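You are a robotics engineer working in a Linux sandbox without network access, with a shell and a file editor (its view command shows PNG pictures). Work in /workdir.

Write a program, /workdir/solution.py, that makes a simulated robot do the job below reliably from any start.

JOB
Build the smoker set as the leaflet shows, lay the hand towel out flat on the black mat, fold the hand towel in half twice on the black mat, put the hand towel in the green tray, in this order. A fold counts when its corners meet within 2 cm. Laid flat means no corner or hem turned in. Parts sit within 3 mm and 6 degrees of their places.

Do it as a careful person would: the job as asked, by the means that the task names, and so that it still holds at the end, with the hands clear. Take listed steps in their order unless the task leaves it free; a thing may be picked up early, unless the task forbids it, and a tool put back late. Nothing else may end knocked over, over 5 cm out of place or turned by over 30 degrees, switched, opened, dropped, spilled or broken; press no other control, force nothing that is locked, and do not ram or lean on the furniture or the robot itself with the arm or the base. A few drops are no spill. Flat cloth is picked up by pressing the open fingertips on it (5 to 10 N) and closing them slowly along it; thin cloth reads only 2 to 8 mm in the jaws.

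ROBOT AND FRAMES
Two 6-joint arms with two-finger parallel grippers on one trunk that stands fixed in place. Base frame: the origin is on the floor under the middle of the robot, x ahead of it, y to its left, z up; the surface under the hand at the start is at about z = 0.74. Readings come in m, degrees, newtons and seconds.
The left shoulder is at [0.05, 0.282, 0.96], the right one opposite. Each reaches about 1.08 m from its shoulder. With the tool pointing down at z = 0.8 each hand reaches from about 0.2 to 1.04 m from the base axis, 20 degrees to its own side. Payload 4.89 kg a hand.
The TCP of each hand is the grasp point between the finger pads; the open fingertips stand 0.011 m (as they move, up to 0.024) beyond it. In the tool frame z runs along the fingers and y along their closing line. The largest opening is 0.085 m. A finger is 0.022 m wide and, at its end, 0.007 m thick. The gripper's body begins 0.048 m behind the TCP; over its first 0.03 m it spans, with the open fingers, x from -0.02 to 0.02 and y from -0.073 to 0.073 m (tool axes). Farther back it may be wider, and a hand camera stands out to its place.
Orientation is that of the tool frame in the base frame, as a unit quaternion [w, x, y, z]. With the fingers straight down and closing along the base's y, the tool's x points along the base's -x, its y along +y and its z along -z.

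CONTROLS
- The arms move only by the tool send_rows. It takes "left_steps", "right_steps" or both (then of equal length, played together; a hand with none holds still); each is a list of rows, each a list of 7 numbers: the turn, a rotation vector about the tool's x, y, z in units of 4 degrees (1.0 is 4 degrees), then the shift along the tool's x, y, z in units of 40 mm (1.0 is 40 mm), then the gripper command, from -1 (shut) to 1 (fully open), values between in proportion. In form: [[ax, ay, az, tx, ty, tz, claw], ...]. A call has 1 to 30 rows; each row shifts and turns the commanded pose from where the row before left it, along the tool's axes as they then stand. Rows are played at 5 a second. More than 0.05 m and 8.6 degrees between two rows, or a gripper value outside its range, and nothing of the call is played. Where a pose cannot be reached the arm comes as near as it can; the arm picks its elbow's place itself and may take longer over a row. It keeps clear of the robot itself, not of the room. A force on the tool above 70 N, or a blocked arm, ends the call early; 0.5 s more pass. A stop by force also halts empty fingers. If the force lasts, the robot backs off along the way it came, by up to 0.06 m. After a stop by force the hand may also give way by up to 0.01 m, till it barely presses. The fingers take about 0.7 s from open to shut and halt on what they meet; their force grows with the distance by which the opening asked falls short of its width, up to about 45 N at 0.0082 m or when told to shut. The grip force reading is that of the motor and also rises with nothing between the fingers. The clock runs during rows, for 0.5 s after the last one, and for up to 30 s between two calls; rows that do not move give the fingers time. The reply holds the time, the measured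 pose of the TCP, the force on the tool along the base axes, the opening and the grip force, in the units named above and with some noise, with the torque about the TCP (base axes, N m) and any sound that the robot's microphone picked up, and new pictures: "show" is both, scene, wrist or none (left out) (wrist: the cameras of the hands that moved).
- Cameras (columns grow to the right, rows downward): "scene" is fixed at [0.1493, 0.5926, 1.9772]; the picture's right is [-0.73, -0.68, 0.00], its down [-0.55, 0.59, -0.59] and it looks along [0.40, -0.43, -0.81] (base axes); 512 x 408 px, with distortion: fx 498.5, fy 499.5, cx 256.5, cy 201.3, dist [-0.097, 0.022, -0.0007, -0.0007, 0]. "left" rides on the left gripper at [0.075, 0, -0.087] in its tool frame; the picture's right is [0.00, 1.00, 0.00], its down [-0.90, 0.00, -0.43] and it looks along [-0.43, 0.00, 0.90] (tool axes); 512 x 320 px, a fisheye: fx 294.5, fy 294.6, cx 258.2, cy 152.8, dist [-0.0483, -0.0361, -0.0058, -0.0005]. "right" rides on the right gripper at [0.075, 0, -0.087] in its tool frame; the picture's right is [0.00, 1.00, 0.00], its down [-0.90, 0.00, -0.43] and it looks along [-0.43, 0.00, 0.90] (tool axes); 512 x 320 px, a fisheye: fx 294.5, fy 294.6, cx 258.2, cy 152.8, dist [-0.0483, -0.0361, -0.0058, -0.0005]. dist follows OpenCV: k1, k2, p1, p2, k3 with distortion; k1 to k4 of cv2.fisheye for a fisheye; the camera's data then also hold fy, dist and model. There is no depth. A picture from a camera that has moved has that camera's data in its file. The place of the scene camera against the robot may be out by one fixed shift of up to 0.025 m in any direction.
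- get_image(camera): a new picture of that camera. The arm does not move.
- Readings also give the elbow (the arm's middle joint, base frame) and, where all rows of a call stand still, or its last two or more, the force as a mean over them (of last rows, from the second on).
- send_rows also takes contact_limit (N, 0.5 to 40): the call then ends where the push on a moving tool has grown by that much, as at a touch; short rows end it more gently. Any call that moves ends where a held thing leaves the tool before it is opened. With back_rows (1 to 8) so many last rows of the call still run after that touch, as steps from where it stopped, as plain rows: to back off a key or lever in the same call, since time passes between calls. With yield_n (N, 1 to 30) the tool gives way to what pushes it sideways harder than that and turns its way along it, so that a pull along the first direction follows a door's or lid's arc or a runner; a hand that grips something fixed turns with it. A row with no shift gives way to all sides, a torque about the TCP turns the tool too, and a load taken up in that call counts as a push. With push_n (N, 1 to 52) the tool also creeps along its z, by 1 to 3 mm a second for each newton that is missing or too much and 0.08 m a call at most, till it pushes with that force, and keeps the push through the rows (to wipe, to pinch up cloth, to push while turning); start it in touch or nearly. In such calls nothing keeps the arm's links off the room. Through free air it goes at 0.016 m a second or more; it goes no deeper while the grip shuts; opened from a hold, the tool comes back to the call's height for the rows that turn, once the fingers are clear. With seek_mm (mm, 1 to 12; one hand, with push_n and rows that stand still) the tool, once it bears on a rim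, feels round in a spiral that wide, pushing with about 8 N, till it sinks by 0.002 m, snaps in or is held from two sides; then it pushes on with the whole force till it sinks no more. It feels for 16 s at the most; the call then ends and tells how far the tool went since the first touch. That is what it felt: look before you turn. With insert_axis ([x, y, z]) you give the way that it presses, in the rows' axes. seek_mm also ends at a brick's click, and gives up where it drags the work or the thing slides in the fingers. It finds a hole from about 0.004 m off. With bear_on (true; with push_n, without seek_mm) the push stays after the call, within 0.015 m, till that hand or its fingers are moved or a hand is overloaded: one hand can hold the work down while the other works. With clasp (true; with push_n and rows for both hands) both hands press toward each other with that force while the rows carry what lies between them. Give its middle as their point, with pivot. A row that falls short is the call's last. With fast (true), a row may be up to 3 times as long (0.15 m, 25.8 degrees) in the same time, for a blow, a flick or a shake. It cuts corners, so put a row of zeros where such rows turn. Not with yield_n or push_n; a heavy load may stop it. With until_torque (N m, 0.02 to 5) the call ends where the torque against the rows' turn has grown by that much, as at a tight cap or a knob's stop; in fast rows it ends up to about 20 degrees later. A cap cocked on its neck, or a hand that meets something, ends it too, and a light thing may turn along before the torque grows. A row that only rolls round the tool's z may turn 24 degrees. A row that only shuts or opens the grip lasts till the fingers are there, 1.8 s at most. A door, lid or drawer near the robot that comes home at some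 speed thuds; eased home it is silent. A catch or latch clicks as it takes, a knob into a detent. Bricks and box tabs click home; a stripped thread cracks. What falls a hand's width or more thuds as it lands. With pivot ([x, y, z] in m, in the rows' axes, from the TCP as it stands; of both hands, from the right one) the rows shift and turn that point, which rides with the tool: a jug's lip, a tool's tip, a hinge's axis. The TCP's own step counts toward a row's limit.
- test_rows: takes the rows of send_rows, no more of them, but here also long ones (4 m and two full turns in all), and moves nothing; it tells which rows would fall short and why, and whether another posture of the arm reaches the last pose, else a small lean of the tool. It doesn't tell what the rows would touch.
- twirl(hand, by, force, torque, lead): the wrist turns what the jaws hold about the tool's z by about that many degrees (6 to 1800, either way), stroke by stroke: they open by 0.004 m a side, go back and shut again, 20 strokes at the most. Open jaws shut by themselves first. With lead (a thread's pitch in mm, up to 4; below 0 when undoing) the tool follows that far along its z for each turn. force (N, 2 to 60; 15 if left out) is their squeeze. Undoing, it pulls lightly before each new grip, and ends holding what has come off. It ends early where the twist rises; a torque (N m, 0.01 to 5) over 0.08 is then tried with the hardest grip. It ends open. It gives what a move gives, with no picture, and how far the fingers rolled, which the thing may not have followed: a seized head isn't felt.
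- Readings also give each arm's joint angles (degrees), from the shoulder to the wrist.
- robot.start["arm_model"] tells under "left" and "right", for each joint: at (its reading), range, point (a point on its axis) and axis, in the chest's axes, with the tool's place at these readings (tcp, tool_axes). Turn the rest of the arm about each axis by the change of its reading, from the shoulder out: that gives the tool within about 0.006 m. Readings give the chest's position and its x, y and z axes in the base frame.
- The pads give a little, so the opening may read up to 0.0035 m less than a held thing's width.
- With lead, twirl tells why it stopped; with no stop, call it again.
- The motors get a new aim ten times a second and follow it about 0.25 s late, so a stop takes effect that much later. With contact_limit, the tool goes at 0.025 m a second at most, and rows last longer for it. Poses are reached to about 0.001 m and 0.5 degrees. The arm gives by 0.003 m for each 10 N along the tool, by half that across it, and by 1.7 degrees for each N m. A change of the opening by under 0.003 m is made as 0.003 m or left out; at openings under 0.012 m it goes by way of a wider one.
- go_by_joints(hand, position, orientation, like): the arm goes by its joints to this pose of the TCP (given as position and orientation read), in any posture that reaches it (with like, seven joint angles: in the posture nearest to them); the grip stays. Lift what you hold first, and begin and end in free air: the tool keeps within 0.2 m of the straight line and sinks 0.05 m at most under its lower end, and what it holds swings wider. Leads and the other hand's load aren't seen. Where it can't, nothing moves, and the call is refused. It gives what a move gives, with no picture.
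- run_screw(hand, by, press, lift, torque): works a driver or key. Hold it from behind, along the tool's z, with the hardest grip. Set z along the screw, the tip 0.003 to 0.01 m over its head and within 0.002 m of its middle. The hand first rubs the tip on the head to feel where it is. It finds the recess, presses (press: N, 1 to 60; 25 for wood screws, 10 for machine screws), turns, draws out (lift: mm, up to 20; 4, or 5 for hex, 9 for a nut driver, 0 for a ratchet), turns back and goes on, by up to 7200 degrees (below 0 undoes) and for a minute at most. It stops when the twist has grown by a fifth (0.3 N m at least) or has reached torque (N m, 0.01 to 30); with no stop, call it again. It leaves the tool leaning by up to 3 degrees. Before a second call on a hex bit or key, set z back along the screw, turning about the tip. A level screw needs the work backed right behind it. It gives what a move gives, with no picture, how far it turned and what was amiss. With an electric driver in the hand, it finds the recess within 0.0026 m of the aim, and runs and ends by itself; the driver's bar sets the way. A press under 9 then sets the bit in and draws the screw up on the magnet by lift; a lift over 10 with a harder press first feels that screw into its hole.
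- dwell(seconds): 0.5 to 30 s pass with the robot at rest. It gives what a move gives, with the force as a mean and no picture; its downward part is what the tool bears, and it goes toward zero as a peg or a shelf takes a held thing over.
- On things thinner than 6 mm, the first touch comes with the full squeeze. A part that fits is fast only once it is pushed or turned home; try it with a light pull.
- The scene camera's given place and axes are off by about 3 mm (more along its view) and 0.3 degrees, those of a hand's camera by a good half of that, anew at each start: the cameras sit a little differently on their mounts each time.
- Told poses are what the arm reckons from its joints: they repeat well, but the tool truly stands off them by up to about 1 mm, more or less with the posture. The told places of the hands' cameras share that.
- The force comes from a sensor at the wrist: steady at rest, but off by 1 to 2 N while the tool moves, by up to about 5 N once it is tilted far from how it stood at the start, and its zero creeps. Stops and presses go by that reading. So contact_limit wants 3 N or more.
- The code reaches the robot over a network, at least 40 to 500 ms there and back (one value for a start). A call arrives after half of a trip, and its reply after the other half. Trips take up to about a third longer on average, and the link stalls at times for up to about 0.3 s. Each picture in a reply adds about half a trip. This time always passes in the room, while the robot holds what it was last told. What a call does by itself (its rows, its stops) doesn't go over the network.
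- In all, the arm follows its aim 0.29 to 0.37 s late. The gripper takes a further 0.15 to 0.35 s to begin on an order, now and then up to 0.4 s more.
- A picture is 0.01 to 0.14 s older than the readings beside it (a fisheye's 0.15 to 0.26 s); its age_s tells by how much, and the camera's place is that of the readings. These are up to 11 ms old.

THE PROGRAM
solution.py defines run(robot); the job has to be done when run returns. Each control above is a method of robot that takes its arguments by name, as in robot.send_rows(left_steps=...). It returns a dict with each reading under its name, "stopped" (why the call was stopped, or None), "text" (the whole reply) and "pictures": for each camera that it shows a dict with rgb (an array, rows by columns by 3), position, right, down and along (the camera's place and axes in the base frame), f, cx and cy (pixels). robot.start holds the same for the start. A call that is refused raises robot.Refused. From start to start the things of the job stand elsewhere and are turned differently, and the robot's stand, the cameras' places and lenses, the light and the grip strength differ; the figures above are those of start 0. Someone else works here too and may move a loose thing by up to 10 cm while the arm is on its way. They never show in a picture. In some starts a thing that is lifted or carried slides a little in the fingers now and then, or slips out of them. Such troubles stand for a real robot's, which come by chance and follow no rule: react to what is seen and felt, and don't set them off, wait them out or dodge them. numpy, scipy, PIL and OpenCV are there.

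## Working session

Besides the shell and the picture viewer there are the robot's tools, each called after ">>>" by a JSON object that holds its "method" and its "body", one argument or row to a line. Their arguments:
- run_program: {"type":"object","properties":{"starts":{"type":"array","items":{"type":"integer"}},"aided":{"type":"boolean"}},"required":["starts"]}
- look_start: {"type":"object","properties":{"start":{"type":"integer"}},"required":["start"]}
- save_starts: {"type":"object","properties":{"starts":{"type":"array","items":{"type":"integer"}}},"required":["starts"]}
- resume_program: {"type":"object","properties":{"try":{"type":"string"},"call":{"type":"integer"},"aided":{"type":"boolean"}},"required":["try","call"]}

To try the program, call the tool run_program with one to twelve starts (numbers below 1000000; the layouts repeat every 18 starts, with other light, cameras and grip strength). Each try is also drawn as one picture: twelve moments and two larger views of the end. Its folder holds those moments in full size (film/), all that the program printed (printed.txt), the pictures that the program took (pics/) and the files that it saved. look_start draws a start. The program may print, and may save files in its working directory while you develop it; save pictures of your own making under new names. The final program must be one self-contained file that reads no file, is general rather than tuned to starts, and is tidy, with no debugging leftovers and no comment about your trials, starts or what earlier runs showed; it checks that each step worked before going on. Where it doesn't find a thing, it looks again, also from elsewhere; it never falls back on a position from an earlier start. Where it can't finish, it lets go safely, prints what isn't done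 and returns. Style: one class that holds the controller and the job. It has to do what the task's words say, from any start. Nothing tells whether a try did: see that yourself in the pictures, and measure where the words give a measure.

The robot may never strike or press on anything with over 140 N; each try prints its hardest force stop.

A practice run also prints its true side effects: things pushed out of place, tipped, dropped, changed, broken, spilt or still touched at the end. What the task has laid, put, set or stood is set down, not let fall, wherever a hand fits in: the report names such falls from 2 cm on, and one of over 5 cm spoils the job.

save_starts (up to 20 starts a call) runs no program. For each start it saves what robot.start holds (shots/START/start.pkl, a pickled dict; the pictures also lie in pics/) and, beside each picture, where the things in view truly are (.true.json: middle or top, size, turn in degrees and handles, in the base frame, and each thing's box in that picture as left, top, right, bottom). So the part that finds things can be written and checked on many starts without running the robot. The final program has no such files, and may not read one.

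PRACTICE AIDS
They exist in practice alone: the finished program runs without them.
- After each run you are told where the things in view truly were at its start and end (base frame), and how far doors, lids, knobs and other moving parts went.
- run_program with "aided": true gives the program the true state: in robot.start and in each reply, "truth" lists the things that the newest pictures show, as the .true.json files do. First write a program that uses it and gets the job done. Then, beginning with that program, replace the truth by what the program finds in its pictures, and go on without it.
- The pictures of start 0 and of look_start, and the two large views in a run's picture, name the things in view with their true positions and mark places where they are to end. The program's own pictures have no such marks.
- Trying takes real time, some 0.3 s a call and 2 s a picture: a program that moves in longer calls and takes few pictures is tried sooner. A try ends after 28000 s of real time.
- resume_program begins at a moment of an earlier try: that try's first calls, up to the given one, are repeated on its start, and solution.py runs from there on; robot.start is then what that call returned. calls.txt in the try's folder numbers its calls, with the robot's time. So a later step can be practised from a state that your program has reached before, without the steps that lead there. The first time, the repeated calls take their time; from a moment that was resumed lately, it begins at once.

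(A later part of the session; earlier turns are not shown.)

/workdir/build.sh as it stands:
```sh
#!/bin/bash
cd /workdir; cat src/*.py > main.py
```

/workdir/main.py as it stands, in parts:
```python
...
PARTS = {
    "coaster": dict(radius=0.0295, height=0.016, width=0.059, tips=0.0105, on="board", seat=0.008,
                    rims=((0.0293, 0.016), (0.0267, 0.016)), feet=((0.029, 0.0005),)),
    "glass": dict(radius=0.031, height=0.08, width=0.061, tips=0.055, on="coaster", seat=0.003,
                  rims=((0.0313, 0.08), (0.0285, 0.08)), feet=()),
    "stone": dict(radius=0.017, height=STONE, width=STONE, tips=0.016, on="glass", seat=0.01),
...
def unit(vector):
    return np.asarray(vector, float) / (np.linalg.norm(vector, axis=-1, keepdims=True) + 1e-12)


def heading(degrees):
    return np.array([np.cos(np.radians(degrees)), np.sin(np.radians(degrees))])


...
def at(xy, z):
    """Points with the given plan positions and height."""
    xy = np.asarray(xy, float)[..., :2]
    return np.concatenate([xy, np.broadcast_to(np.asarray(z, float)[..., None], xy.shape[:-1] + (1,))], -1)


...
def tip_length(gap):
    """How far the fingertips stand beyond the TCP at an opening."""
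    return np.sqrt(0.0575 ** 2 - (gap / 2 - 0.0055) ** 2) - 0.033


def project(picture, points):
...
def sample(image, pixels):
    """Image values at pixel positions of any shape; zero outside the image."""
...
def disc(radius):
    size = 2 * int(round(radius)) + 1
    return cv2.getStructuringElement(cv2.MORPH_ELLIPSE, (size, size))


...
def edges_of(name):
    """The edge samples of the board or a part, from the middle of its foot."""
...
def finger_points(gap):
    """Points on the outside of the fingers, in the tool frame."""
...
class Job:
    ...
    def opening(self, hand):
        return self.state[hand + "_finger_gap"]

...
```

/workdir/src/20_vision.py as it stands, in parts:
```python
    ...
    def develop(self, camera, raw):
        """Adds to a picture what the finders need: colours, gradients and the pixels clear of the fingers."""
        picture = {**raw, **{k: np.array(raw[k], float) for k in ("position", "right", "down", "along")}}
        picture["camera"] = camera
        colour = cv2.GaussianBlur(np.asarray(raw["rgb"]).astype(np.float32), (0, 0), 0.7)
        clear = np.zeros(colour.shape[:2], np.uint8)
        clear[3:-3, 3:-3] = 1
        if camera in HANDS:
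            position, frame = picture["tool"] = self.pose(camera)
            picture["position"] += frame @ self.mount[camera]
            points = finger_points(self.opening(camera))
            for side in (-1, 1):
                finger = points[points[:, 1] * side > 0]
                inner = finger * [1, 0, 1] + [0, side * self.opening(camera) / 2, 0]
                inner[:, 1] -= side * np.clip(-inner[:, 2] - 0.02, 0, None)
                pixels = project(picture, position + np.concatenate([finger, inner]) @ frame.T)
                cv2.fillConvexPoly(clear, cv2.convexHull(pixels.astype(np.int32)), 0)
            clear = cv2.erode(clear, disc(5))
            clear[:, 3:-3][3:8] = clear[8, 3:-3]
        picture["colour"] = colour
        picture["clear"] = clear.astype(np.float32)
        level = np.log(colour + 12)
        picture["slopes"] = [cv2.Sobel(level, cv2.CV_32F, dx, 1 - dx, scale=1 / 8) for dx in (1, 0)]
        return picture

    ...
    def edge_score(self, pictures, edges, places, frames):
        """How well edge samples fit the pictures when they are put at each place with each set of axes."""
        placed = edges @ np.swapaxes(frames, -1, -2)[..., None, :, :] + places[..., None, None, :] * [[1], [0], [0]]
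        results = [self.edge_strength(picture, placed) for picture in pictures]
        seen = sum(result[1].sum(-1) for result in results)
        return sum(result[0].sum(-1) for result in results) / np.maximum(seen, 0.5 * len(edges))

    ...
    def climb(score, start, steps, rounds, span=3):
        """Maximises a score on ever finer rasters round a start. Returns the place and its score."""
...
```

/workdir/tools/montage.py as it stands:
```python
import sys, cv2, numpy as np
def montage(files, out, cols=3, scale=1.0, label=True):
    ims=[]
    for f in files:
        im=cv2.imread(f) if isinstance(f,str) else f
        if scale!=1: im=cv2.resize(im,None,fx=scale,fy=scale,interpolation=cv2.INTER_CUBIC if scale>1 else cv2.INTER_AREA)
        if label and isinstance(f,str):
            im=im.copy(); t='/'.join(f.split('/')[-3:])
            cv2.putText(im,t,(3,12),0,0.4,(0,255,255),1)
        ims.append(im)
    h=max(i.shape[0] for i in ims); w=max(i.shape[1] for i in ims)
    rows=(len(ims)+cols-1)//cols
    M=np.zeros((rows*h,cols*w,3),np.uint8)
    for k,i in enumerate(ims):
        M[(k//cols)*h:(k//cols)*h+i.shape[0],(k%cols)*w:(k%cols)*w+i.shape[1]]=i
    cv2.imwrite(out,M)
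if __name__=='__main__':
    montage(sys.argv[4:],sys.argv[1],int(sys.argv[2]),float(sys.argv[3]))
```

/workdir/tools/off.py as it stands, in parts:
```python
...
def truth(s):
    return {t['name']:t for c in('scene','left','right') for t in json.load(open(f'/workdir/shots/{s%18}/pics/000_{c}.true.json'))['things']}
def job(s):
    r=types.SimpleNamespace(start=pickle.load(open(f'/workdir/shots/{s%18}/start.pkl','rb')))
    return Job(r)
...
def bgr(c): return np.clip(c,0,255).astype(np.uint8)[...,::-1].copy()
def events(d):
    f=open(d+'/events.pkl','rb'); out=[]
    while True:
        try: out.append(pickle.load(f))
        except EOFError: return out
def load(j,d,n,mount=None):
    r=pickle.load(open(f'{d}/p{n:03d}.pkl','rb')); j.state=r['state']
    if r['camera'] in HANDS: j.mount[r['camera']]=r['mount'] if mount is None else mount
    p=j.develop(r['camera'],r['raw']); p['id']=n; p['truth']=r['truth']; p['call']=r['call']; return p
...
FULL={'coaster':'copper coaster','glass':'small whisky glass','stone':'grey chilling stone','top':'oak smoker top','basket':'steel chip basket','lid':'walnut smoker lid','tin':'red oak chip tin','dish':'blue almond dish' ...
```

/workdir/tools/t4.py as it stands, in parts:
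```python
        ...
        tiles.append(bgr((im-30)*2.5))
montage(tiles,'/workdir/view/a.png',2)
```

```bash
cd /workdir; grep -v '^ #' runs/009_start10/log.txt | cut -c1-200; grep -h -E 'DEPTH|HELD ' runs/009_start*/log.txt | grep -v stone | sort | cut -c1-110
```

```text
FOUND [2, 5, 7, 9, 11] {'board': [0.764, -0.371, 0.74, 171.375]}
FOUND [2, 5, 7, 9, 11] {'coaster': [0.714, -0.513, 0.74, 0.0], 'glass': [0.589, -0.608, 0.74, 0.0], 'stone': [0.475, -0.316, 0.74, 0.375], 'top': [0.483, -0.387, 0.74, 0.0], 'basket': [0.719, -0.221, 
MEASURE board pic 12 True [0.7653, -0.3698, 0.74, 171.525] moved [1.8, 0.8] free [0.2, -0.5, -2.5] 0.58 TRUE ([0.765, -0.371], 0.74, -8.0, 0)
MEASURE board pic 13 True [0.7641, -0.3701, 0.74, 171.525] moved [-1.2, -0.3] free [0.7, 0.2, -3.0] 0.56 TRUE ([0.765, -0.371], 0.74, -8.0, 0)
MEASURE board pic 14 True [0.7646, -0.371, 0.74, 171.45] moved [0.5, -0.9] free [-0.1, 0.7, -2.5] 0.57 TRUE ([0.765, -0.371], 0.74, -8.0, 0)
CAL True [0.16, -0.5, -2.71] [0.765, -0.3703, 0.74, 171.4]
PLAN coaster [(-20, 0.0), (-10, 0.0)]
MEASURE coaster pic 15 True [0.716, -0.5148, 0.74, 0.0] moved [1.8, -2.2] free [-0.7, 1.0, 3.5] 0.60 TRUE ([0.716, -0.515], 0.74, 155.0, 0)
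HELDPIC 16 ([0.765, -0.37], 0.769, 165.0, 0)
HELD coaster [1.75, 6.0, 11.25] 0.44 0.29
DEPTH coaster [0.0, 0.0] -3.21 7.0 [-1.0, 0.3, 1.9] [-0.04, -0.12, 0.02]
MEASURE coaster pic 17 True [0.7674, -0.3706, 0.7448, -8.6] moved [2.4, -0.3] free [-0.9, 0.0, 3.0] 0.64 TRUE ([0.767, -0.371], 0.747, 165.0, 7)
MEASURE board pic 17 True [0.7653, -0.3706, 0.74, 171.625] moved [0.3, -0.3] free [-0.1, 0.0, 0.2] 0.55 TRUE ([0.765, -0.371], 0.74, -8.0, 0)
PLAN glass [(-30, 0.0), (-10, 0.0)]
MEASURE glass pic 18 True [0.5908, -0.6085, 0.74, 0.0] moved [1.3, -0.7] free [-0.1, 0.0, 0.2] 0.65 TRUE ([0.59, -0.609], 0.74, 153.0, 0)
HELDPIC 19 ([0.767, -0.371], 0.774, 174.0, 0)
HELD glass [-5.5, 7.75, -6.88] 0.3 0.26
DEPTH glass [0.0, 0.0] 10.31 13.0 [-0.2, -0.2, 0.8] [0.02, 0.01, 0.01]
DEPTH glass [0.0, 0.0] 10.41 13.0 [-0.4, -1.0, 1.0] [0.11, -0.02, 0.02]
DEPTH glass [0.0, 0.0] 10.31 13.0 [-0.5, -0.4, 0.7] [0.03, -0.08, 0.01]
DEPTH glass [-0.0, 0.0] 3.91 13.0 [-0.1, -0.6, 1.2] [0.05, -0.01, 0.01]
MEASURE glass pic 20 True [0.765, -0.37, 0.7517, -8.375] moved [-2.4, 0.6] free [-0.6, 0.2, 1.5] 0.64 TRUE ([0.765, -0.37], 0.752, 174.0, 0)
MEASURE board pic 20 True [0.7647, -0.3702, 0.74, 171.475] moved [-0.6, 0.5] free [0.1, 0.0, -0.2] 0.43 TRUE ([0.765, -0.371], 0.74, -8.0, 0)
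PLAN stone [(-90, 0.0), (-9, 0.0)]
MEASURE stone pic 21 True [0.4765, -0.3164, 0.74, -0.75] moved [1.0, -0.5] free [-0.1, -0.9, -3.5] 0.50 TRUE ([0.476, -0.317], 0.74, 0.0, 0)
PLAN stone [(-91, 0.0), (-9, 0.0)]
HELDPIC 22 ([0.766, -0.371], 0.844, 81.0, 0)
HELD stone [4.12, 7.75, -17.5] 0.25 0.11
DEPTH stone [0.0, 0.0] 40.19 70.0 [0.8, -0.4, -0.1] [0.04, 0.1, -0.01]
MEASURE stone pic 23 True [0.7647, -0.3697, 0.7617, 9.85] moved [-0.3, 0.3] free [0.9, -0.1, -3.5] 0.63 TRUE ([0.764, -0.37], 0.764, 99.0, 0)
MEASURE glass pic 23 True [0.7653, -0.3699, 0.7517, -8.375] moved [0.3, 0.1] free [0.0, 0.0, 0.2] 0.64 TRUE ([0.764, -0.37], 0.752, 173.0, 0)
MEASURE board pic 23 True [0.7651, -0.3703, 0.74, 171.25] moved [0.5, -0.2] free [0.6, 0.0, -1.2] 0.42 TRUE ([0.765, -0.371], 0.74, -8.0, 0)
PLAN top [(-10, 0.0), (-10, 0.0)]
MEASURE top pic 24 True [0.4842, -0.3864, 0.74, 0.0] moved [0.8, 0.3] free [0.0, 0.0, 0.0] 0.51 TRUE ([0.484, -0.387], 0.74, -10.0, 0)
HELDPIC 25 ([0.765, -0.37], 0.846, -10.0, 0)
HELD top [-4.5, 6.38, 4.38] 0.24 0.2
DEPTH top [0.0, 0.0] 0.1 8.0 [-0.1, -0.3, 1.3] [0.07, -0.01, 0.0]
MEASURE top pic 26 True [0.7659, -0.3694, 0.8238, -8.75] moved [0.6, 0.4] free [0.0, 0.0, -0.2] 0.49 TRUE ([0.766, -0.37], 0.824, -10.0, 0)
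MEASURE board pic 26 False [0.7651, -0.3703, 0.74, 171.25] moved [0.0, 0.0] free [-0.2, -0.4, 0.0] 0.31 TRUE ([0.765, -0.371], 0.74, -8.0, 0)
PLAN basket [(10, 0.0), (-10, 0.0)]
MEASURE basket pic 27 True [0.7217, -0.2196, 0.74, 0.0] moved [2.7, 1.4] free [0.1, 0.0, -0.8] 0.51 TRUE ([0.721, -0.22], 0.74, 45.0, 0)
HELDPIC 28 ([0.765, -0.369], 0.876, 25.0, 1)
HELD basket [0.62, 4.5, 19.06] 0.31 0.26
DEPTH basket [0.0, 0.0] -0.8 11.0 [0.0, -0.8, 1.0] [0.11, 0.02, 0.01]
MEASURE basket pic 29 True [0.7665, -0.3685, 0.85, -8.75] moved [0.6, 0.9] free [0.0, 0.0, 0.0] 0.55 TRUE ([0.766, -0.369], 0.85, 25.0, 0)
MEASURE board pic 29 False [0.7651, -0.3703, 0.74, 171.25] moved [0.0, 0.0] free [0.0, -0.4, 0.8] 0.30 TRUE ([0.765, -0.371], 0.74, -8.0, 0)
PLAN lid [(-30, 0.0), (-10, 0.0)]
MEASURE lid pic 30 True [0.502, -0.4798, 0.74, 0.0] moved [0.7, 0.4] free [-0.7, 0.4, 2.2] 0.51 TRUE ([0.501, -0.48], 0.74, 171.0, 0)
HELDPIC 31 ([0.765, -0.37], 0.888, -169.0, 0)
HELD lid [-4.38, 5.38, 2.5] 0.2 0.16
DEPTH lid [0.0, 0.0] -0.0 11.2 [-0.4, -0.2, 1.1] [0.0, -0.06, 0.0]
MEASURE lid pic 32 True [0.7662, -0.3697, 0.8618, -8.75] moved [0.3, -0.3] free [-1.2, 0.0, 3.5] 0.53 TRUE ([0.766, -0.37], 0.862, -169.0, 0)
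MEASURE board pic 32 False [0.7651, -0.3703, 0.74, 171.25] moved [0.0, 0.0] free [-0.1, -0.4, -0.5] 0.31 TRUE ([0.765, -0.371], 0.74, -8.0, 0)
PLAN tin [(0, 0.0), (150, 0.0)]
MEASURE tin pic 33 True [0.5904, -0.2451, 0.74, 0.0] moved [1.6, 1.9] free [-0.1, 0.0, 0.7] 0.48 TRUE ([0.59, -0.246], 0.74, -22.0, 0)
HELDPIC 34 ([0.847, -0.381], 0.768, 128.0, 0)
HELD tin [-0.25, 8.12, -3.12] 0.36 0.3
DEPTH tin [0.0, 0.0] -0.1 7.0 [-0.4, -0.7, 0.6] [0.11, 0.04, 0.01]
MEASURE tin pic 35 True [0.8459, -0.3824, 0.7479, -8.75] moved [0.6, 0.3] free [-0.1, 0.1, 0.7] 0.49 TRUE ([0.846, -0.383], 0.748, 128.0, 0)
MEASURE board pic 35 False [0.7651, -0.3703, 0.74, 171.25] moved [0.0, 0.0] free [-0.9, 0.4, 2.2] 0.25 TRUE ([0.765, -0.371], 0.74, -8.0, 0)
PLAN dish [(-20, 0.0), (-20, 0.0)]
MEASURE dish pic 36 True [0.583, -0.4702, 0.74, 0.0] moved [1.5, 0.0] free [-0.5, 0.1, 1.2] 0.63 TRUE ([0.582, -0.471], 0.74, 29.0, 0)
HELDPIC 37 ([0.685, -0.358], 0.769, 28.0, 0)
HELD dish [1.0, 3.0, 13.75] 0.4 0.32
DEPTH dish [0.0, 0.0] 0.58 7.0 [-0.9, -0.5, 0.9] [0.05, -0.14, 0.05]
MEASURE dish pic 38 True [0.6847, -0.3577, 0.7486, -8.75] moved [-0.3, 0.3] free [0.1, 0.1, 3.0] 0.60 TRUE ([0.687, -0.359], 0.745, 29.0, 11)
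MEASURE board pic 38 False [0.7651, -0.3703, 0.74, 171.25] moved [0.0, 0.0] free [0.2, -0.6, 1.2] 0.29 TRUE ([0.765, -0.371], 0.74, -8.0, 0)
DEPTH basket [0.0, 0.0] -0.8 11.0 [0.0, -0.8, 1.0] [0.11, 0.02, 0.01]
DEPTH basket [0.0, 0.0] -0.9 11.0 [0.0, 0.3, 1.8] [-0.09, -0.02, 0.01]
DEPTH basket [0.0, 0.0] -3.06 11.0 [0.3, 0.2, 0.2] [-0.03, 0.04, 0.0]
DEPTH basket [0.0, 0.0] 9.14 11.0 [0.3, -0.3, 1.0] [0.05, 0.08, 0.0]
DEPTH coaster [0.0, 0.0] -0.1 7.0 [-0.1, -0.2, 0.9] [0.02, -0.02, 0.0]
DEPTH coaster [0.0, 0.0] -0.2 7.0 [-0.4, 0.4, 1.2] [-0.06, -0.04, 0.02]
DEPTH coaster [0.0, 0.0] -0.4 7.0 [0.5, 0.2, 0.9] [-0.03, 0.07, 0.01]
DEPTH coaster [0.0, 0.0] -1.89 7.0 [-0.4, 0.4, -0.2] [-0.07, -0.07, 0.01]
DEPTH coaster [0.0, 0.0] -2.83 7.0 [0.4, -0.4, 1.3] [0.02, 0.0, 0.0]
DEPTH coaster [0.0, 0.0] -3.21 7.0 [-1.0, 0.3, 1.9] [-0.04, -0.12, 0.02]
DEPTH coaster [0.0, 0.0] -4.76 7.0 [-0.4, -0.1, 1.1] [0.0, -0.08, 0.02]
DEPTH coaster [0.0, 0.0] -5.28 7.0 [1.4, -0.4, 1.3] [-0.11, -0.14, 0.01]
DEPTH coaster [0.0, 0.0] 0.16 7.0 [0.3, -0.1, 0.9] [0.02, 0.05, 0.02]
DEPTH coaster [0.0, 0.0] 0.3 7.0 [0.2, 0.1, 0.7] [-0.04, 0.0, 0.02]
DEPTH coaster [0.0, 0.0] 0.4 7.0 [-0.2, 1.0, 0.8] [-0.12, -0.05, 0.01]
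DEPTH coaster [0.0, 0.0] 0.4 7.0 [0.4, 0.1, 1.5] [-0.04, 0.04, 0.02]
DEPTH dish [0.0, 0.0] -1.91 7.0 [-0.6, -0.6, 1.1] [0.11, -0.11, 0.05]
DEPTH dish [0.0, 0.0] 0.58 7.0 [-0.9, -0.5, 0.9] [0.05, -0.14, 0.05]
DEPTH dish [0.0, 0.0] 1.37 7.0 [0.3, 0.3, 1.8] [-0.01, 0.05, 0.0]
DEPTH glass [-0.0, -0.0] 16.05 13.0 [-1.0, 0.0, 0.7] [-0.02, -0.18, 0.01]
DEPTH glass [-0.0, -0.0] 17.44 13.0 [-0.6, -1.1, 0.2] [0.16, -0.01, 0.02]
DEPTH glass [-0.0, -0.0] 9.33 13.0 [0.6, 0.3, 1.1] [-0.03, 0.0, 0.02]
DEPTH glass [-0.0, 0.0] 15.96 13.0 [-1.0, 0.6, 1.5] [-0.07, -0.09, 0.02]
DEPTH glass [-0.0, 0.0] 17.35 13.0 [-0.1, -0.3, 0.8] [0.06, -0.07, 0.0]
DEPTH glass [-0.0, 0.0] 3.91 13.0 [-0.1, -0.6, 1.2] [0.05, -0.01, 0.01]
DEPTH glass [-0.0, 0.0] 9.63 13.0 [-0.3, -0.2, 1.3] [0.03, -0.05, -0.01]
DEPTH glass [0.0, 0.0] 0.8 13.0 [0.1, 0.4, 0.9] [-0.04, 0.01, 0.02]
DEPTH glass [0.0, 0.0] 0.9 13.0 [0.4, 0.1, 1.1] [0.08, -0.02, 0.0]
DEPTH glass [0.0, 0.0] 1.0 13.0 [-0.1, -0.4, 1.3] [0.03, -0.02, 0.01]
DEPTH glass [0.0, 0.0] 1.1 13.0 [-0.3, -0.2, 1.1] [0.0, -0.1, 0.03]
DEPTH glass [0.0, 0.0] 1.1 13.0 [0.6, 0.4, 0.6] [0.02, 0.04, 0.01]
DEPTH glass [0.0, 0.0] 10.31 13.0 [-0.2, -0.2, 0.8] [0.02, 0.01, 0.01]
DEPTH glass [0.0, 0.0] 10.31 13.0 [-0.5, -0.4, 0.7] [0.03, -0.08, 0.01]
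DEPTH glass [0.0, 0.0] 10.41 13.0 [-0.4, -1.0, 1.0] [0.11, -0.02, 0.02]
DEPTH glass [0.0, 0.0] 16.15 13.0 [-0.7, 0.1, 0.5] [0.0, -0.05, 0.02]
DEPTH glass [0.0, 0.0] 16.26 13.0 [-1.1, 0.1, 1.4] [-0.08, -0.09, 0.01]
DEPTH glass [0.0, 0.0] 16.46 13.0 [-1.2, -0.2, 1.2] [0.02, -0.17, 0.02]
DEPTH glass [0.0, 0.0] 17.75 13.0 [-0.9, -0.6, 0.7] [0.12, -0.11, 0.01]
DEPTH glass [0.0, 0.0] 17.95 13.0 [-0.5, -0.7, 0.8] [0.04, -0.04, 0.01]
DEPTH glass [0.0, 0.0] 18.14 13.0 [0.0, -0.3, 0.3] [0.1, -0.07, 0.0]
DEPTH glass [0.0, 0.0] 6.48 13.0 [0.0, -0.1, 0.2] [0.12, -0.06, -0.01]
DEPTH glass [0.0, 0.0] 7.46 13.0 [-0.4, 0.9, -0.3] [-0.13, -0.02, 0.0]
DEPTH glass [0.0, 0.0] 9.03 13.0 [-0.1, 0.2, 0.7] [-0.04, -0.02, 0.0]
DEPTH glass [0.0, 0.0] 9.43 13.0 [0.0, -0.2, 0.7] [-0.05, -0.04, 0.0]
DEPTH glass [0.0, 0.0] 9.53 13.0 [0.0, 0.4, 0.9] [-0.06, -0.06, -0.01]
DEPTH lid [0.0, 0.0] -0.0 11.2 [-0.4, -0.2, 1.1] [0.0, -0.06, 0.0]
DEPTH lid [0.0, 0.0] 0.1 11.1 [-0.1, -0.2, 1.2] [0.03, -0.01, 0.01]
DEPTH lid [0.0, 0.0] 4.23 8.94 [-0.3, -0.2, 0.7] [-0.01, -0.04, -0.01]
DEPTH lid [0.0, 0.0] 5.04 8.94 [0.5, -0.4, 1.0] [0.1, 0.04, 0.0]
DEPTH tin [0.0, 0.0] -0.1 7.0 [-0.4, -0.7, 0.6] [0.11, 0.04, 0.01]
DEPTH tin [0.0, 0.0] -4.39 7.0 [0.4, -0.2, 0.2] [0.09, 0.04, 0.01]
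DEPTH tin [0.0, 0.0] -4.78 7.0 [-0.2, 0.8, 0.9] [0.0, -0.03, 0.0]
DEPTH top [0.0, 0.0] -0.1 8.0 [0.2, -0.1, 0.8] [0.02, 0.01, 0.0]
DEPTH top [0.0, 0.0] -6.48 8.0 [0.3, 0.0, -0.6] [0.01, 0.04, 0.0]
DEPTH top [0.0, 0.0] 0.1 8.0 [-0.1, -0.3, 1.3] [0.07, -0.01, 0.0]
HELD basket [-1.88, 8.25, 16.88] 0.32 0.29
HELD basket [0.25, 5.88, 19.38] 0.29 0.23
HELD basket [0.62, 4.5, 19.06] 0.31 0.26
HELD coaster [-0.5, -0.38, 1.25] 0.54 0.52
HELD coaster [-0.62, 3.25, 1.56] 0.46 0.45
HELD coaster [-1.0, 2.75, 2.19] 0.48 0.46
HELD coaster [-1.38, 7.88, 4.38] 0.46 0.4
HELD coaster [-2.0, 6.75, 2.5] 0.46 0.43
HELD coaster [-2.25, 6.5, 1.56] 0.46 0.4
HELD coaster [0.5, -0.38, 0.94] 0.43 0.42
HELD coaster [1.75, 6.0, 11.25] 0.44 0.29
HELD coaster [2.88, 7.62, 4.38] 0.42 0.31
HELD coaster [3.12, 7.0, 3.12] 0.45 0.43
HELD coaster [3.88, 8.5, -3.75] 0.46 0.39
HELD coaster [4.75, 7.38, -3.12] 0.43 0.38
HELD dish [-0.62, 7.12, 15.31] 0.39 0.27
HELD dish [-2.88, 7.75, 2.19] 0.45 0.4
HELD dish [1.0, 3.0, 13.75] 0.4 0.32
HELD glass [-1.63, 3.5, -3.75] 0.33 0.3
HELD glass [-1.75, 2.0, -1.88] 0.33 0.3
HELD glass [-1.88, 1.38, 2.5] 0.33 0.25
HELD glass [-2.25, 2.5, -1.56] 0.34 0.29
HELD glass [-3.38, 4.12, -3.12] 0.34 0.3
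HELD glass [-3.5, 4.12, -2.81] 0.3 0.26
HELD glass [-5.5, 7.75, -6.88] 0.3 0.26
HELD glass [0.0, -0.38, 1.25] 0.35 0.34
HELD glass [0.0, 7.75, 12.5] 0.32 0.3
HELD glass [2.88, 6.5, 3.75] 0.42 0.09
HELD glass [3.88, 5.5, 5.0] 0.4 0.07
HELD lid [-0.88, 1.63, 2.5] 0.29 0.27
HELD lid [-4.38, 5.38, 2.5] 0.2 0.16
HELD lid [-5.88, 8.25, 5.31] 0.28 0.25
HELD tin [-0.25, 8.12, -3.12] 0.36 0.3
HELD tin [0.5, 5.38, -3.75] 0.39 0.31
HELD tin [2.62, 5.12, -5.0] 0.35 0.29
HELD top [-0.12, -1.25, 0.0] 0.26 0.26
HELD top [-3.88, 8.5, 3.44] 0.33 0.27
HELD top [-4.5, 6.38, 4.38] 0.24 0.2
```

```bash
cd /workdir; grep -A9 'DEPTH stone' runs/009_start13/log.txt | cut -c1-170 | head -12; grep -h 'DEPTH stone' runs/009_start*/log.txt | cut -c1-100;  grep -A22 'PLAN glass' runs/009_start5/log.txt | cut -c1-220 | head -24
```

```text
DEPTH stone [0.0, 0.0] 19.0 70.0 [0.0, 0.4, 0.7] [-0.04, -0.02, 0.0]
 #56 t 110.7 1  r [0.8157, -0.2914, 0.8257] F[0.3, 0.0, -1.4] g0.024   rt3
 #57 t 114.6 13  r [0.8158, -0.2915, 0.8754] F[0.1, -0.2, -2.1] g0.0264   rt7
 #58 t 116.7 6  r [0.8419, -0.2918, 0.9081] F[-0.4, -0.2, -1.8] g0.0276   rt4
 #59 pic right
MEASURE stone pic 23 False [0.8151, -0.2917, 0.7622, -89.7] moved [0.0, 0.0] free [-0.4, -1.7, 3.5] 0.03 TRUE ([0.841, -0.292], 0.868, -90.0, 0)
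MEASURE glass pic 23 False [0.8151, -0.2917, 0.7522, -89.775] moved [0.0, 0.0] free [-1.7, 1.7, -3.5] 0.12 TRUE ([0.84, -0.292], 0.838, 139.0, 0)
MEASURE board pic 23 True [0.8163, -0.2905, 0.74, 90.225] moved [-0.1, 0.3] free [0.0, 0.0, -0.2] 0.56 TRUE ([0.815, -0.29], 0.74, -90.0, 0)
PLAN top [(-20, 0.0), (0, 0.0)]
 #60 t 121.3 12  r [0.7191, -0.5481, 0.8535] F[0.3, 0.0, -1.4] g0.0276   rt9
DEPTH stone [0.0, 0.0] 14.5 70.0 [-0.4, 0.0, 2.0] [0.0, -0.11, 0.02]
DEPTH stone [0.0, 0.0] 15.5 70.0 [-0.1, 0.5, 0.7] [-0.02, -0.09, 0.0]
DEPTH stone [0.0, 0.0] 40.19 70.0 [0.8, -0.4, -0.1] [0.04, 0.1, -0.01]
DEPTH stone [0.0, 0.0] 15.4 70.0 [-0.2, -0.3, 1.3] [0.07, -0.09, 0.01]
DEPTH stone [0.0, 0.0] 15.4 70.0 [0.4, -0.1, 1.8] [0.0, -0.01, 0.0]
DEPTH stone [0.0, 0.0] 19.0 70.0 [0.0, 0.4, 0.7] [-0.04, -0.02, 0.0]
DEPTH stone [0.0, 0.0] 14.83 70.0 [-0.2, 0.9, 1.0] [-0.04, -0.05, 0.02]
DEPTH stone [0.0, 0.0] 17.31 70.0 [-0.7, -0.5, -0.4] [0.06, -0.17, 0.04]
DEPTH stone [0.0, 0.0] 13.8 70.0 [-0.1, 0.9, 1.0] [-0.03, 0.0, 0.0]
DEPTH stone [0.0, 0.0] 44.94 70.0 [-0.5, -1.2, 0.7] [0.17, -0.05, -0.06]
DEPTH stone [0.0, 0.0] 31.25 70.0 [0.1, -0.2, 0.6] [0.02, 0.06, 0.01]
PLAN glass [(0, 0.0), (0, 0.0)]
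 #33 t 58.9 10  r [0.6923, -0.3069, 0.8955] F[0.7, -0.2, 0.3] g0.0851   rt3
 #34 pic right
MEASURE glass pic 18 True [0.6664, -0.3082, 0.74, 0.0] moved [0.1, -1.2] free [0.0, 0.0, 0.2] 0.70 TRUE ([0.667, -0.308], 0.74, -58.0, 0)
 #35 t 60.8 5  r [0.6662, -0.3077, 0.8471] F[0.2, 0.4, 0.6] g0.079   rt2
 #36 t 62.8 7 {'contact_limit': 5} r [0.6668, -0.3081, 0.8131] F[0.1, -0.3, 0.7] g0.079   rt3
 #37 t 65.4 7  r [0.6668, -0.308, 0.8142] F[-0.2, -0.1, 0.5] g0.0604   rt4
 #38 t 66.5 2  r [0.6668, -0.3083, 0.8257] F[0.5, -0.2, -1.1] g0.0604   rt2
 #39 t 68.0 14  r [0.7207, -0.2987, 0.8729] F[0.2, -0.1, 0.6] g0.0308 stopped in row 5 (right hand): the held thing left the tool; the commanded pose is now the measured one {'stopped in row 5 (right hand)': 'the held th
 #40 t 71.0 12  r [0.5358, -0.1729, 0.9987] F[0.5, 0.1, -0.1] g0.0851   rt4
 #41 pic right
 #42 t 73.8 10  r [0.5361, -0.4032, 0.9981] F[0.1, 0.1, 0.3] g0.0851   rt3
 #43 pic right
 #44 t 76.4 9  r [0.7361, -0.4036, 0.9974] F[-0.4, 0.7, 0.3] g0.0851   rt3
 #45 pic right
 #46 t 79.2 10  r [0.7348, -0.1733, 0.9987] F[0.3, -0.8, 0.7] g0.0851   rt3
 #47 pic right
 #48 t 82.0 10  r [0.6359, 0.0379, 0.9972] F[0.5, -0.1, 0.8] g0.0851   rt3
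 #49 pic right
FOUND [19, 20, 21, 22, 23] {'glass': None, 'stone': [0.665, -0.154, 0.74, 56.625], 'top': [0.522, -0.256, 0.74, 0.0], 'basket': [0.52, -0.162, 0.74, 0.0], 'lid': [0.693, -0.221, 0.74, 0.0], 'tin': [0.562, -0.353, 0.74, 0
 #50 t 86.7 10  r [0.6062, -0.1738, 0.9986] F[0.5, 0.3, 0.4] g0.0851   rt5
 #51 pic right
 #52 t 89.5 10  r [0.6055, -0.4024, 0.9977] F[0.5, 0.2, 0.2] g0.0851   rt3
```

```bash
cd /workdir
grep -c 'left the tool' runs/009_start*/log.txt | tr '\n' ' '; cd tools; cat > t6.py <<'EOF'
from off import *
import sys
tiles=[]
for s in (10,4):
    d=f'/workdir/runs/009_start{s}'; j=job(s)
    for ev in events(d):
        if ev['tag']!='held': continue
        p=load(j,d,ev['pic']); pos,fr=p['tool']; e=edges_of(ev['name'])
        P=pos+(ev['foot']+e[:,0]@ev['upright'].T)@fr.T
        im=bgr(p['rgb']); im[p['clear']<0.5]=im[p['clear']<0.5]*[1,1,0.3]+[0,0,0]
        im=cv2.resize(im[100:320,110:400],None,fx=1.4,fy=1.4,interpolation=cv2.INTER_CUBIC)
        for u in project(p,P): cv2.circle(im,tuple(((u-[110,100]+0.5)*1.4).astype(int)),1,(0,255,0),-1)
        tiles.append(im)
montage(tiles[:12],'/workdir/view/a.png',4)
EOF
python3 t6.py
```

```text
runs/009_start0/log.txt:0 runs/009_start1/log.txt:0 runs/009_start10/log.txt:0 runs/009_start11/log.txt:0 runs/009_start12/log.txt:0 runs/009_start13/log.txt:0 runs/009_start14/log.txt:0 runs/009_start15/log.txt:0 runs/009_start17/log.txt:0 runs/009_start4/log.txt:0 runs/009_start5/log.txt:1 runs/009_start8/log.txt:1 
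```

View /workdir/view/a.png

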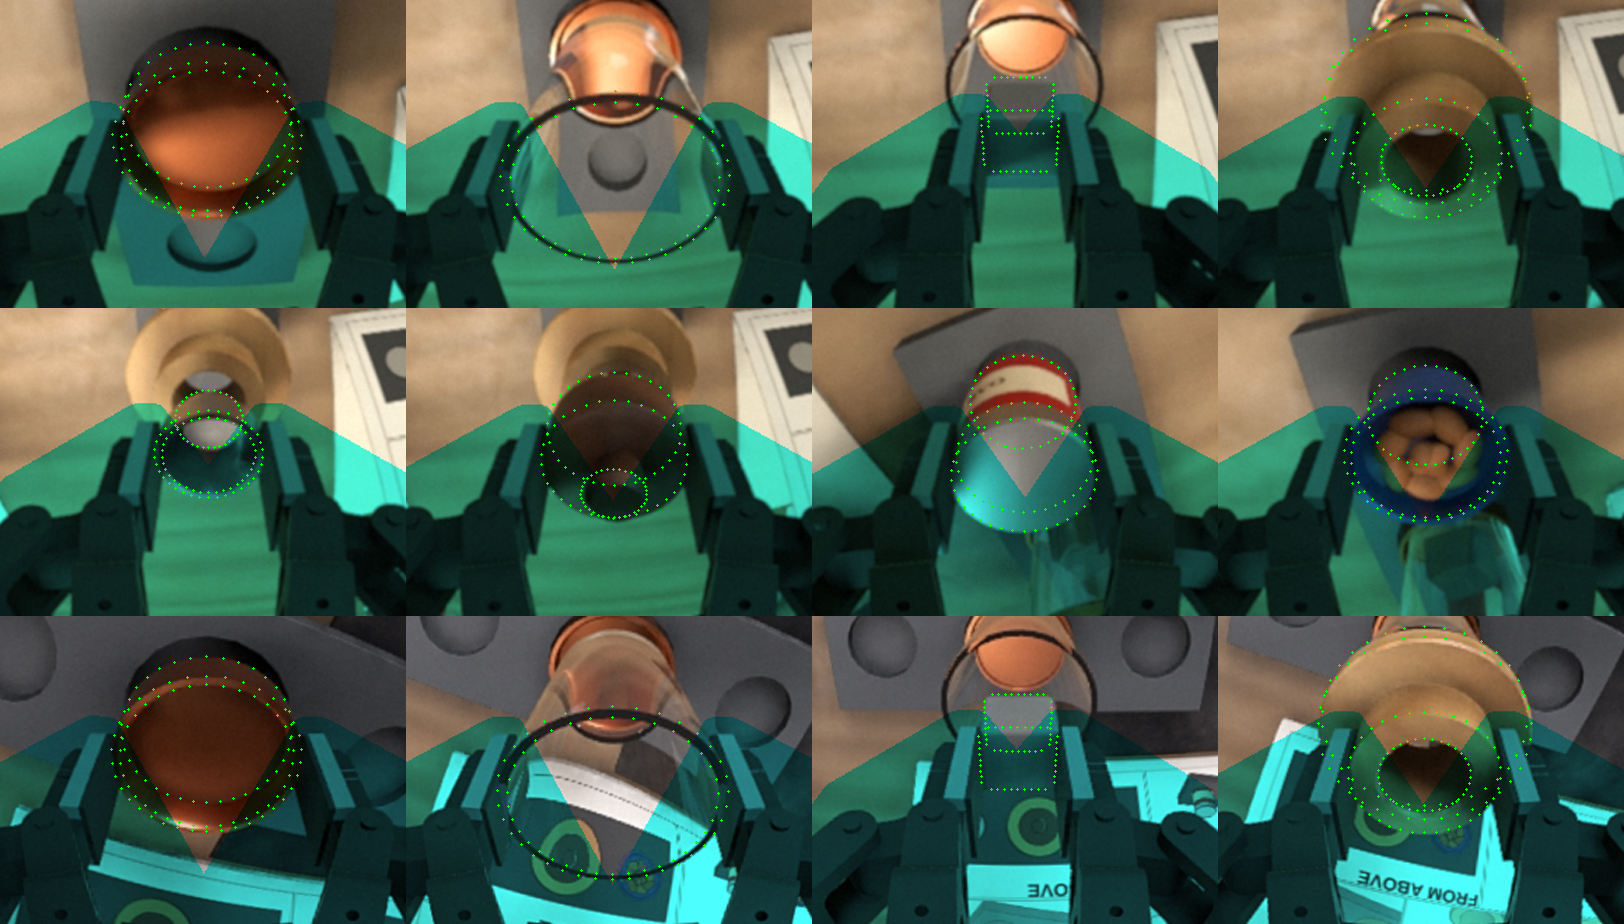

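```bash
cd /workdir; python3 - <<'EOF'
v=open('src/20_vision.py').read()
a=v.index('            points = finger_points(self.opening(camera))'); b=v.index('        picture["colour"] = colour')
v=v[:a]+'''            gap = self.opening(camera)
            inside = [(0.011, gap / 2, tip_length(gap) - 0.038), (0.02, 0.3 * gap + 0.003, -0.055)]
            finger = np.concatenate([finger_points(gap)[1::2], inside])
            for side in (-1, 1):
                pixels = project(picture, position + finger * [1, side, 1] @ frame.T)
                cv2.fillConvexPoly(clear, cv2.convexHull(pixels.astype(np.int32)), 0)
            clear = cv2.erode(clear, disc(4))
            clear[3:7, 7:-7] = clear[7, 7:-7]
'''+v[b:]
open('src/20_vision.py','w').write(v)
EOF
./build.sh; grep -B3 -A12 'left the tool' runs/009_start8/log.txt | cut -c1-200 | head -8; grep -A14 'left the tool' runs/009_start8/log.txt | grep -v '^ #' | cut -c1-400;  cd tools; python3 t6.py;  cat > t7.py <<'EOF'
from off import *
for d in sorted(glob.glob('/workdir/runs/009_start*')):
    s=int(d.split('start')[1]); j=job(s); out=[]
    for ev in events(d):
        if ev['tag']!='held': continue
        p=load(j,d,ev['pic']); pos,fr=p['tool']; n=ev['name']; t=p['truth'][FULL[n]]
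        c=pos+fr@(ev['foot']+ev['upright'][:,2]*PARTS[n]['height']/2)
        e=np.round(fr.T@(np.array(t['centre'])-c)*1000).astype(int)
        out.append(f"{n[:3]}{e.tolist()}t{t['tilt']}".replace(' ',''))
    print(s,*out)
EOF
python3 t7.py
```

```text
 #84 t 146.3 4 {'contact_limit': 5} r [0.5995, -0.3227, 0.7779] F[0.5, -0.4, -0.1] g0.0499   rt2
 #85 t 149.1 7  r [0.5991, -0.3222, 0.7775] F[0.8, 0.0, 2.6] g0.0328   rt5
 #86 t 150.3 2  r [0.5987, -0.3225, 0.7884] F[0.2, -0.4, -0.4] g0.0328   rt2
 #87 t 152.4 17  r [0.6142, -0.2991, 0.9266] F[0.3, -0.1, 0.2] g0.0 stopped in row 8 (right hand): the held thing left the tool; the commanded pose is now the measured one {'heard': 'thud', 'stopped i
 #88 t 155.2 10  r [0.4883, -0.1738, 0.9986] F[0.8, -0.7, -0.2] g0.0853   rt4
 #89 pic right
 #90 t 158.0 10  r [0.4882, -0.4029, 0.9987] F[0.8, 0.4, -0.8] g0.0853   rt3
 #91 pic right
FOUND [28, 29, 30, 31, 32] {'basket': [0.601, -0.32, 0.74, 0.0], 'lid': [0.741, -0.379, 0.74, 0.0], 'tin': [0.561, -0.408, 0.74, 0.0], 'dish': [0.446, -0.413, 0.74, 0.0]}
PLAN basket [(10, 0.0), (10, 0.0)]
0 coa[1,0,0]t0 gla[1,-1,0]t1 sto[2,-1,-1]t1
1 coa[1,1,0]t0 gla[0,0,0]t0 sto[-1,1,0]t0
10 coa[-1,0,0]t0 gla[1,0,0]t0 sto[-1,1,0]t0 top[0,0,0]t0 bas[0,0,0]t1 lid[1,0,0]t0 tin[1,0,0]t0 dis[0,0,0]t0
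11 coa[-1,0,0]t0 gla[-1,0,0]t0 sto[-1,0,0]t1
12 coa[1,0,1]t0 gla[1,1,0]t0 sto[-1,1,0]t0
13 coa[2,0,0]t0 gla[1,0,0]t0 sto[1,1,0]t0
14 coa[0,0,0]t0 gla[0,0,0]t0 sto[1,1,-2]t4
15 coa[-1,0,-1]t1 gla[-1,0,12]t0 sto[-1,0,-1]t1
17 coa[1,0,0]t0 gla[2,2,-1]t3 sto[1,0,0]t1
4 coa[0,0,0]t0 gla[1,0,-1]t0 sto[0,0,-1]t0 top[1,1,0]t0 bas[2,0,0]t0 lid[1,0,0]t0 tin[0,0,0]t0 dis[2,0,0]t0
5 coa[-1,-1,0]t0
8 coa[1,0,1]t0 gla[1,0,12]t1 sto[1,0,0]t0 top[2,0,0]t0 bas[1,0,0]t0 lid[1,0,0]t0 tin[0,0,0]t1 dis[0,0,-1]t2
```

View /workdir/view/a.png

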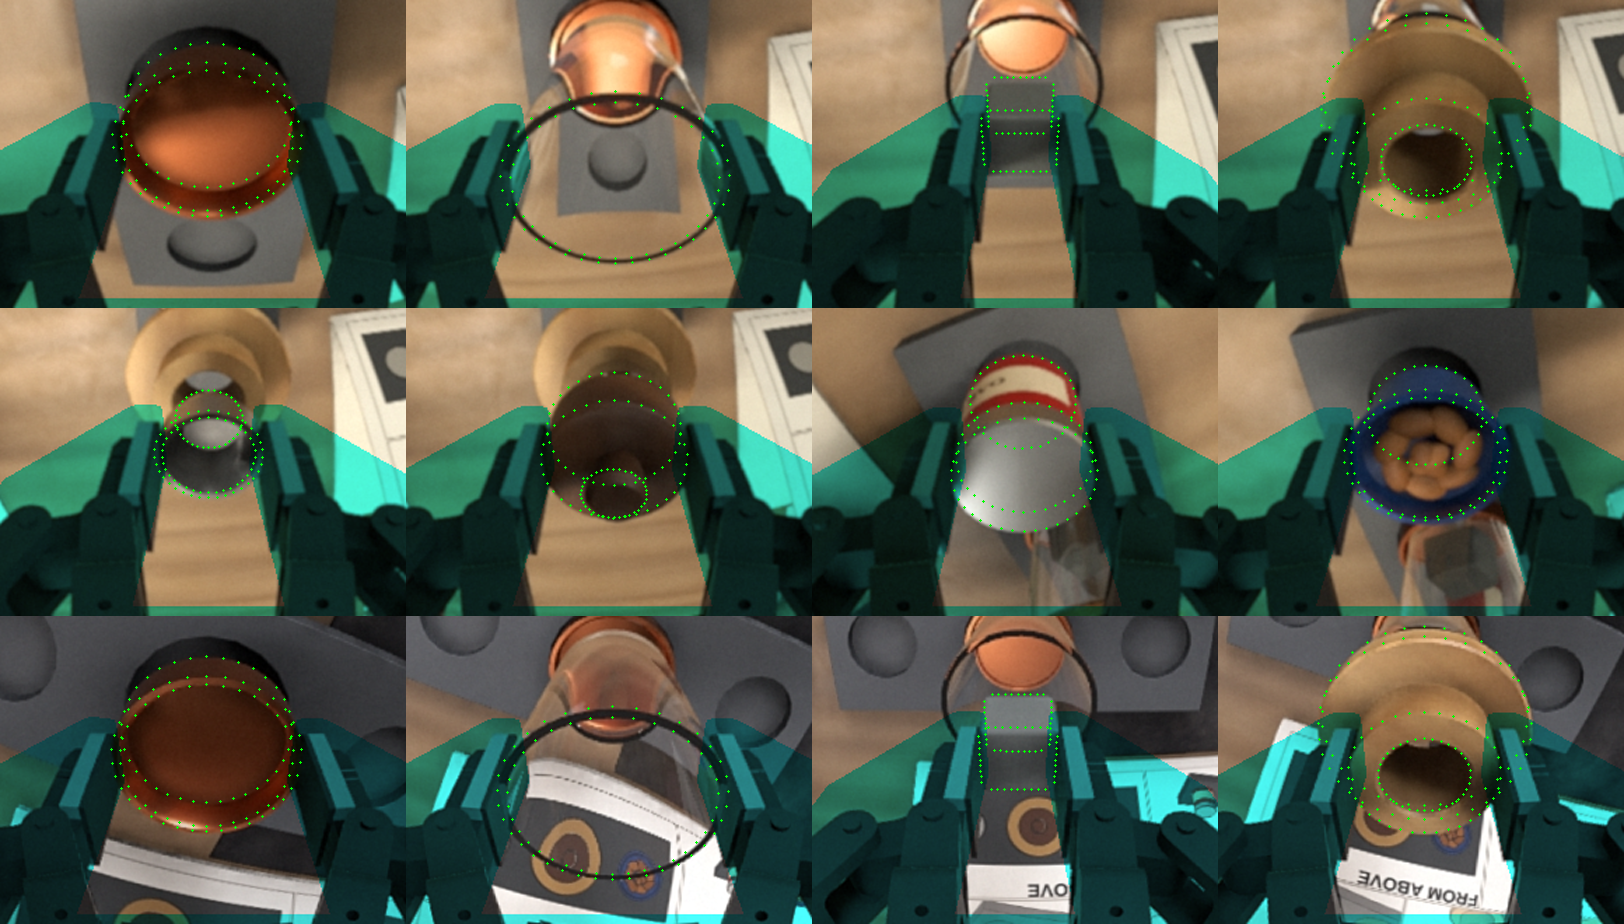

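```bash
cd /workdir/tools; cat > t8.py <<'EOF'
from off import *
rows={}
for d in sorted(glob.glob('/workdir/runs/009_start*')):
    s=int(d.split('start')[1]); j=job(s)
    for ev in events(d):
        if ev['tag']!='held': continue
        p=load(j,d,ev['pic']); position,frame=p['tool']; name=ev['name']; foot,upright=ev['foot'],ev['upright']
        top = foot + upright[:, 2] * PARTS[name]["height"]
        def score(changes):
            frames = Rotation.from_rotvec(np.radians(changes[:, 2:]) * [0, 1, 0]).as_matrix() @ upright
            feet=top + changes[:, [0, 2, 1]] * [1, 0, 1] - frames[:, :, 2] * PARTS[name]["height"]
            return j.edge_score([p], edges_of(name), position + feet @ frame.T, frame @ frames)
        h0,v0=j.climb(score,(0,0,0),(0.0003,0,0),2,5)
        h1,v1=j.climb(score,(0,0.008,0),(0.0002,0.001,0),1,10); h1,v1=j.climb(score,h1,(0.0003,0.0005,0),2,2)
        h2,v2=j.climb(score,(0,0.005,0),(0.001,0.0012,2.5),1,9); h2,v2=j.climb(score,h2,(0.0005,0.0005,1.25),3,2)
        rows.setdefault(name,[]).append(f"{s}: {h0[0]*1e3:.1f} {v0:.2f} | {h1[0]*1e3:.1f},{h1[1]*1e3:.1f} {v1:.2f} | {h2[0]*1e3:.1f},{h2[1]*1e3:.1f},{h2[2]:.0f} {v2:.2f}")
for n,r in rows.items():
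    print(n)
    for k in range(0,len(r),3): print('   ','      '.join(r[k:k+3]))
EOF
python3 t8.py
```

```text
coaster
    0: 0.3 0.49 | 0.7,-0.8 0.51 | 0.9,-1.8,-2 0.52      1: 1.2 0.47 | 2.0,-2.3 0.50 | 1.5,-1.4,-1 0.51      10: -0.6 0.43 | 0.0,-1.3 0.43 | 8.6,-6.1,-8 0.45
    11: 0.5 0.52 | 0.9,-2.3 0.56 | 1.5,-3.3,1 0.56      12: 0.0 0.50 | 0.5,-1.5 0.53 | 0.5,-1.4,0 0.53      13: -0.3 0.48 | 0.6,-2.3 0.50 | 0.4,-1.2,-2 0.51
    14: -1.1 0.51 | -0.6,-0.8 0.52 | -0.4,-1.2,0 0.53      15: -0.6 0.45 | 0.8,-3.0 0.45 | 0.5,-2.5,0 0.45      17: 0.5 0.53 | -0.2,1.0 0.54 | -0.1,1.0,0 0.55
    4: -0.3 0.50 | 0.3,-1.5 0.53 | 0.1,-1.2,-1 0.54      5: -0.7 0.56 | -0.4,-0.5 0.56 | 0.5,-3.1,-1 0.60      8: 0.5 0.53 | 0.4,0.2 0.54 | 0.4,0.2,-1 0.54
glass
    0: -0.5 0.66 | 0.5,-0.8 0.68 | 0.5,-0.7,0 0.68      1: 0.1 0.68 | 0.2,0.0 0.68 | 0.5,-0.5,1 0.69      10: -0.5 0.63 | -0.4,0.0 0.63 | 1.4,-2.2,2 0.65
    11: -0.9 0.71 | -0.7,-0.2 0.72 | -0.1,-0.7,1 0.73      12: -1.1 0.49 | 0.2,-1.0 0.52 | 1.0,-3.0,4 0.59      13: -0.5 0.67 | -0.6,0.2 0.67 | 0.9,-1.6,2 0.67
    14: -1.8 0.65 | -1.8,0.0 0.65 | -1.4,-0.4,1 0.67      15: 1.9 0.15 | -1.0,12.0 0.68 | -1.1,12.2,-0 0.68      17: 0.6 0.60 | 0.6,0.0 0.60 | -1.8,3.4,-4 0.62
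    4: -0.6 0.63 | -0.8,0.2 0.63 | 0.5,-1.4,2 0.65      8: 2.2 0.10 | -0.3,11.5 0.68 | 0.4,10.6,1 0.69
stone
    0: -0.3 0.48 | -0.9,0.8 0.49 | -1.2,0.5,4 0.53      1: -1.8 0.33 | -2.4,0.8 0.34 | -4.1,2.7,4 0.39      10: -2.2 0.26 | -2.8,0.5 0.29 | -4.9,3.3,3 0.38
    11: 0.1 0.34 | -2.1,3.3 0.36 | -2.8,3.6,4 0.40      12: -1.9 0.39 | -2.9,1.5 0.42 | -4.8,3.6,4 0.48      13: -0.7 0.25 | -2.9,1.2 0.30 | 3.0,-7.0,9 0.38
    14: -0.6 0.38 | -2.8,2.8 0.41 | -3.1,3.5,-0 0.41      15: -0.9 0.29 | -2.9,3.0 0.33 | -5.2,5.6,5 0.38      17: -0.3 0.35 | -2.3,3.3 0.39 | -2.5,3.3,2 0.40
    4: -1.3 0.28 | -0.6,-2.0 0.30 | -4.5,4.5,5 0.39      8: -0.1 0.40 | -2.3,3.5 0.45 | -2.8,3.6,2 0.49
top
    10: -1.5 0.36 | -1.6,0.2 0.36 | -1.6,0.3,0 0.37      4: -0.6 0.46 | -0.3,-0.5 0.47 | -0.5,-0.4,1 0.47      8: 0.6 0.45 | 0.1,0.8 0.45 | 0.8,0.0,2 0.46
basket
    10: -0.6 0.48 | -0.9,0.5 0.48 | -1.1,0.5,0 0.48      4: 0.1 0.39 | 0.1,0.0 0.40 | 0.1,-0.0,0 0.40      8: -0.1 0.42 | -0.3,0.2 0.42 | -0.4,0.4,0 0.42
lid
    10: -0.8 0.40 | -1.8,1.0 0.41 | -0.4,0.2,-2 0.42      4: -0.3 0.46 | 0.7,-1.5 0.50 | 1.0,-1.5,-1 0.51      8: 0.0 0.49 | 0.1,-0.2 0.49 | 0.8,-0.6,-2 0.52
tin
    10: 0.0 0.46 | 0.8,-1.0 0.47 | 4.1,-1.4,-10 0.47      4: -0.1 0.43 | -0.1,-0.2 0.43 | 0.0,-0.2,-0 0.43      8: 0.9 0.39 | 1.3,-0.8 0.39 | -3.0,5.2,-5 0.42
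dish
    10: -0.7 0.48 | -1.5,1.8 0.50 | -1.2,1.2,1 0.50      4: 0.7 0.57 | 0.1,1.2 0.59 | -0.1,1.4,0 0.59      8: -0.6 0.52 | -1.1,0.8 0.53 | -1.1,1.0,-0 0.53
```

```bash
cd /workdir/tools; cat > t9.py <<'EOF'
from off import *
tiles=[]
for d in sorted(glob.glob('/workdir/runs/009_start*')):
    s=int(d.split('start')[1]); j=job(s); T=truth(s); t=T[FULL['tin']]
    ids=[int(f[-7:-4]) for f in sorted(glob.glob(d+'/p*.pkl'))][1:22]
    az=np.arange(0,360,1.5)+t['yaw']; z=np.arange(47,0,-0.5)/1000
    rad=heading(az).T; P=at(np.broadcast_to(np.array(t['centre'][:2])+0.0205*rad,(len(z),len(az),2)),0.74+z[:,None]+0*az)
    acc=np.zeros(P.shape); w=np.zeros(P.shape[:2])
    for n in ids:
        p=load(j,d,n)
        if p['camera']!='right': continue
        u=project(p,P); f=(unit(p['position']-P)[...,:2]*rad).sum(-1)/np.linalg.norm(p['position']-P,axis=-1)
        k=(np.clip(f,0,None)*(sample(p['clear'],u)>0.99))**4
        acc+=sample(p['colour'],u)*k[...,None]; w+=k
    im=bgr(acc/(w[...,None]+1e-3)); im[:, ::60]=(0,255,0); tiles.append(im)
montage(tiles,'/workdir/view/b.png',4)
j=job(0); d='/workdir/runs/009_start0'; p=load(j,d,11); a=cv2.resize(bgr(p['rgb'])[150:320,240:470][::-1,::-1],None,fx=4.17,fy=4.17,interpolation=cv2.INTER_CUBIC)
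b=cv2.imread('/workdir/view/b.png'); cv2.imwrite('/workdir/view/a.png',np.concatenate([b[:,:959],a[:,:959]]))
EOF
python3 t9.py
```

```text
(no output)
```

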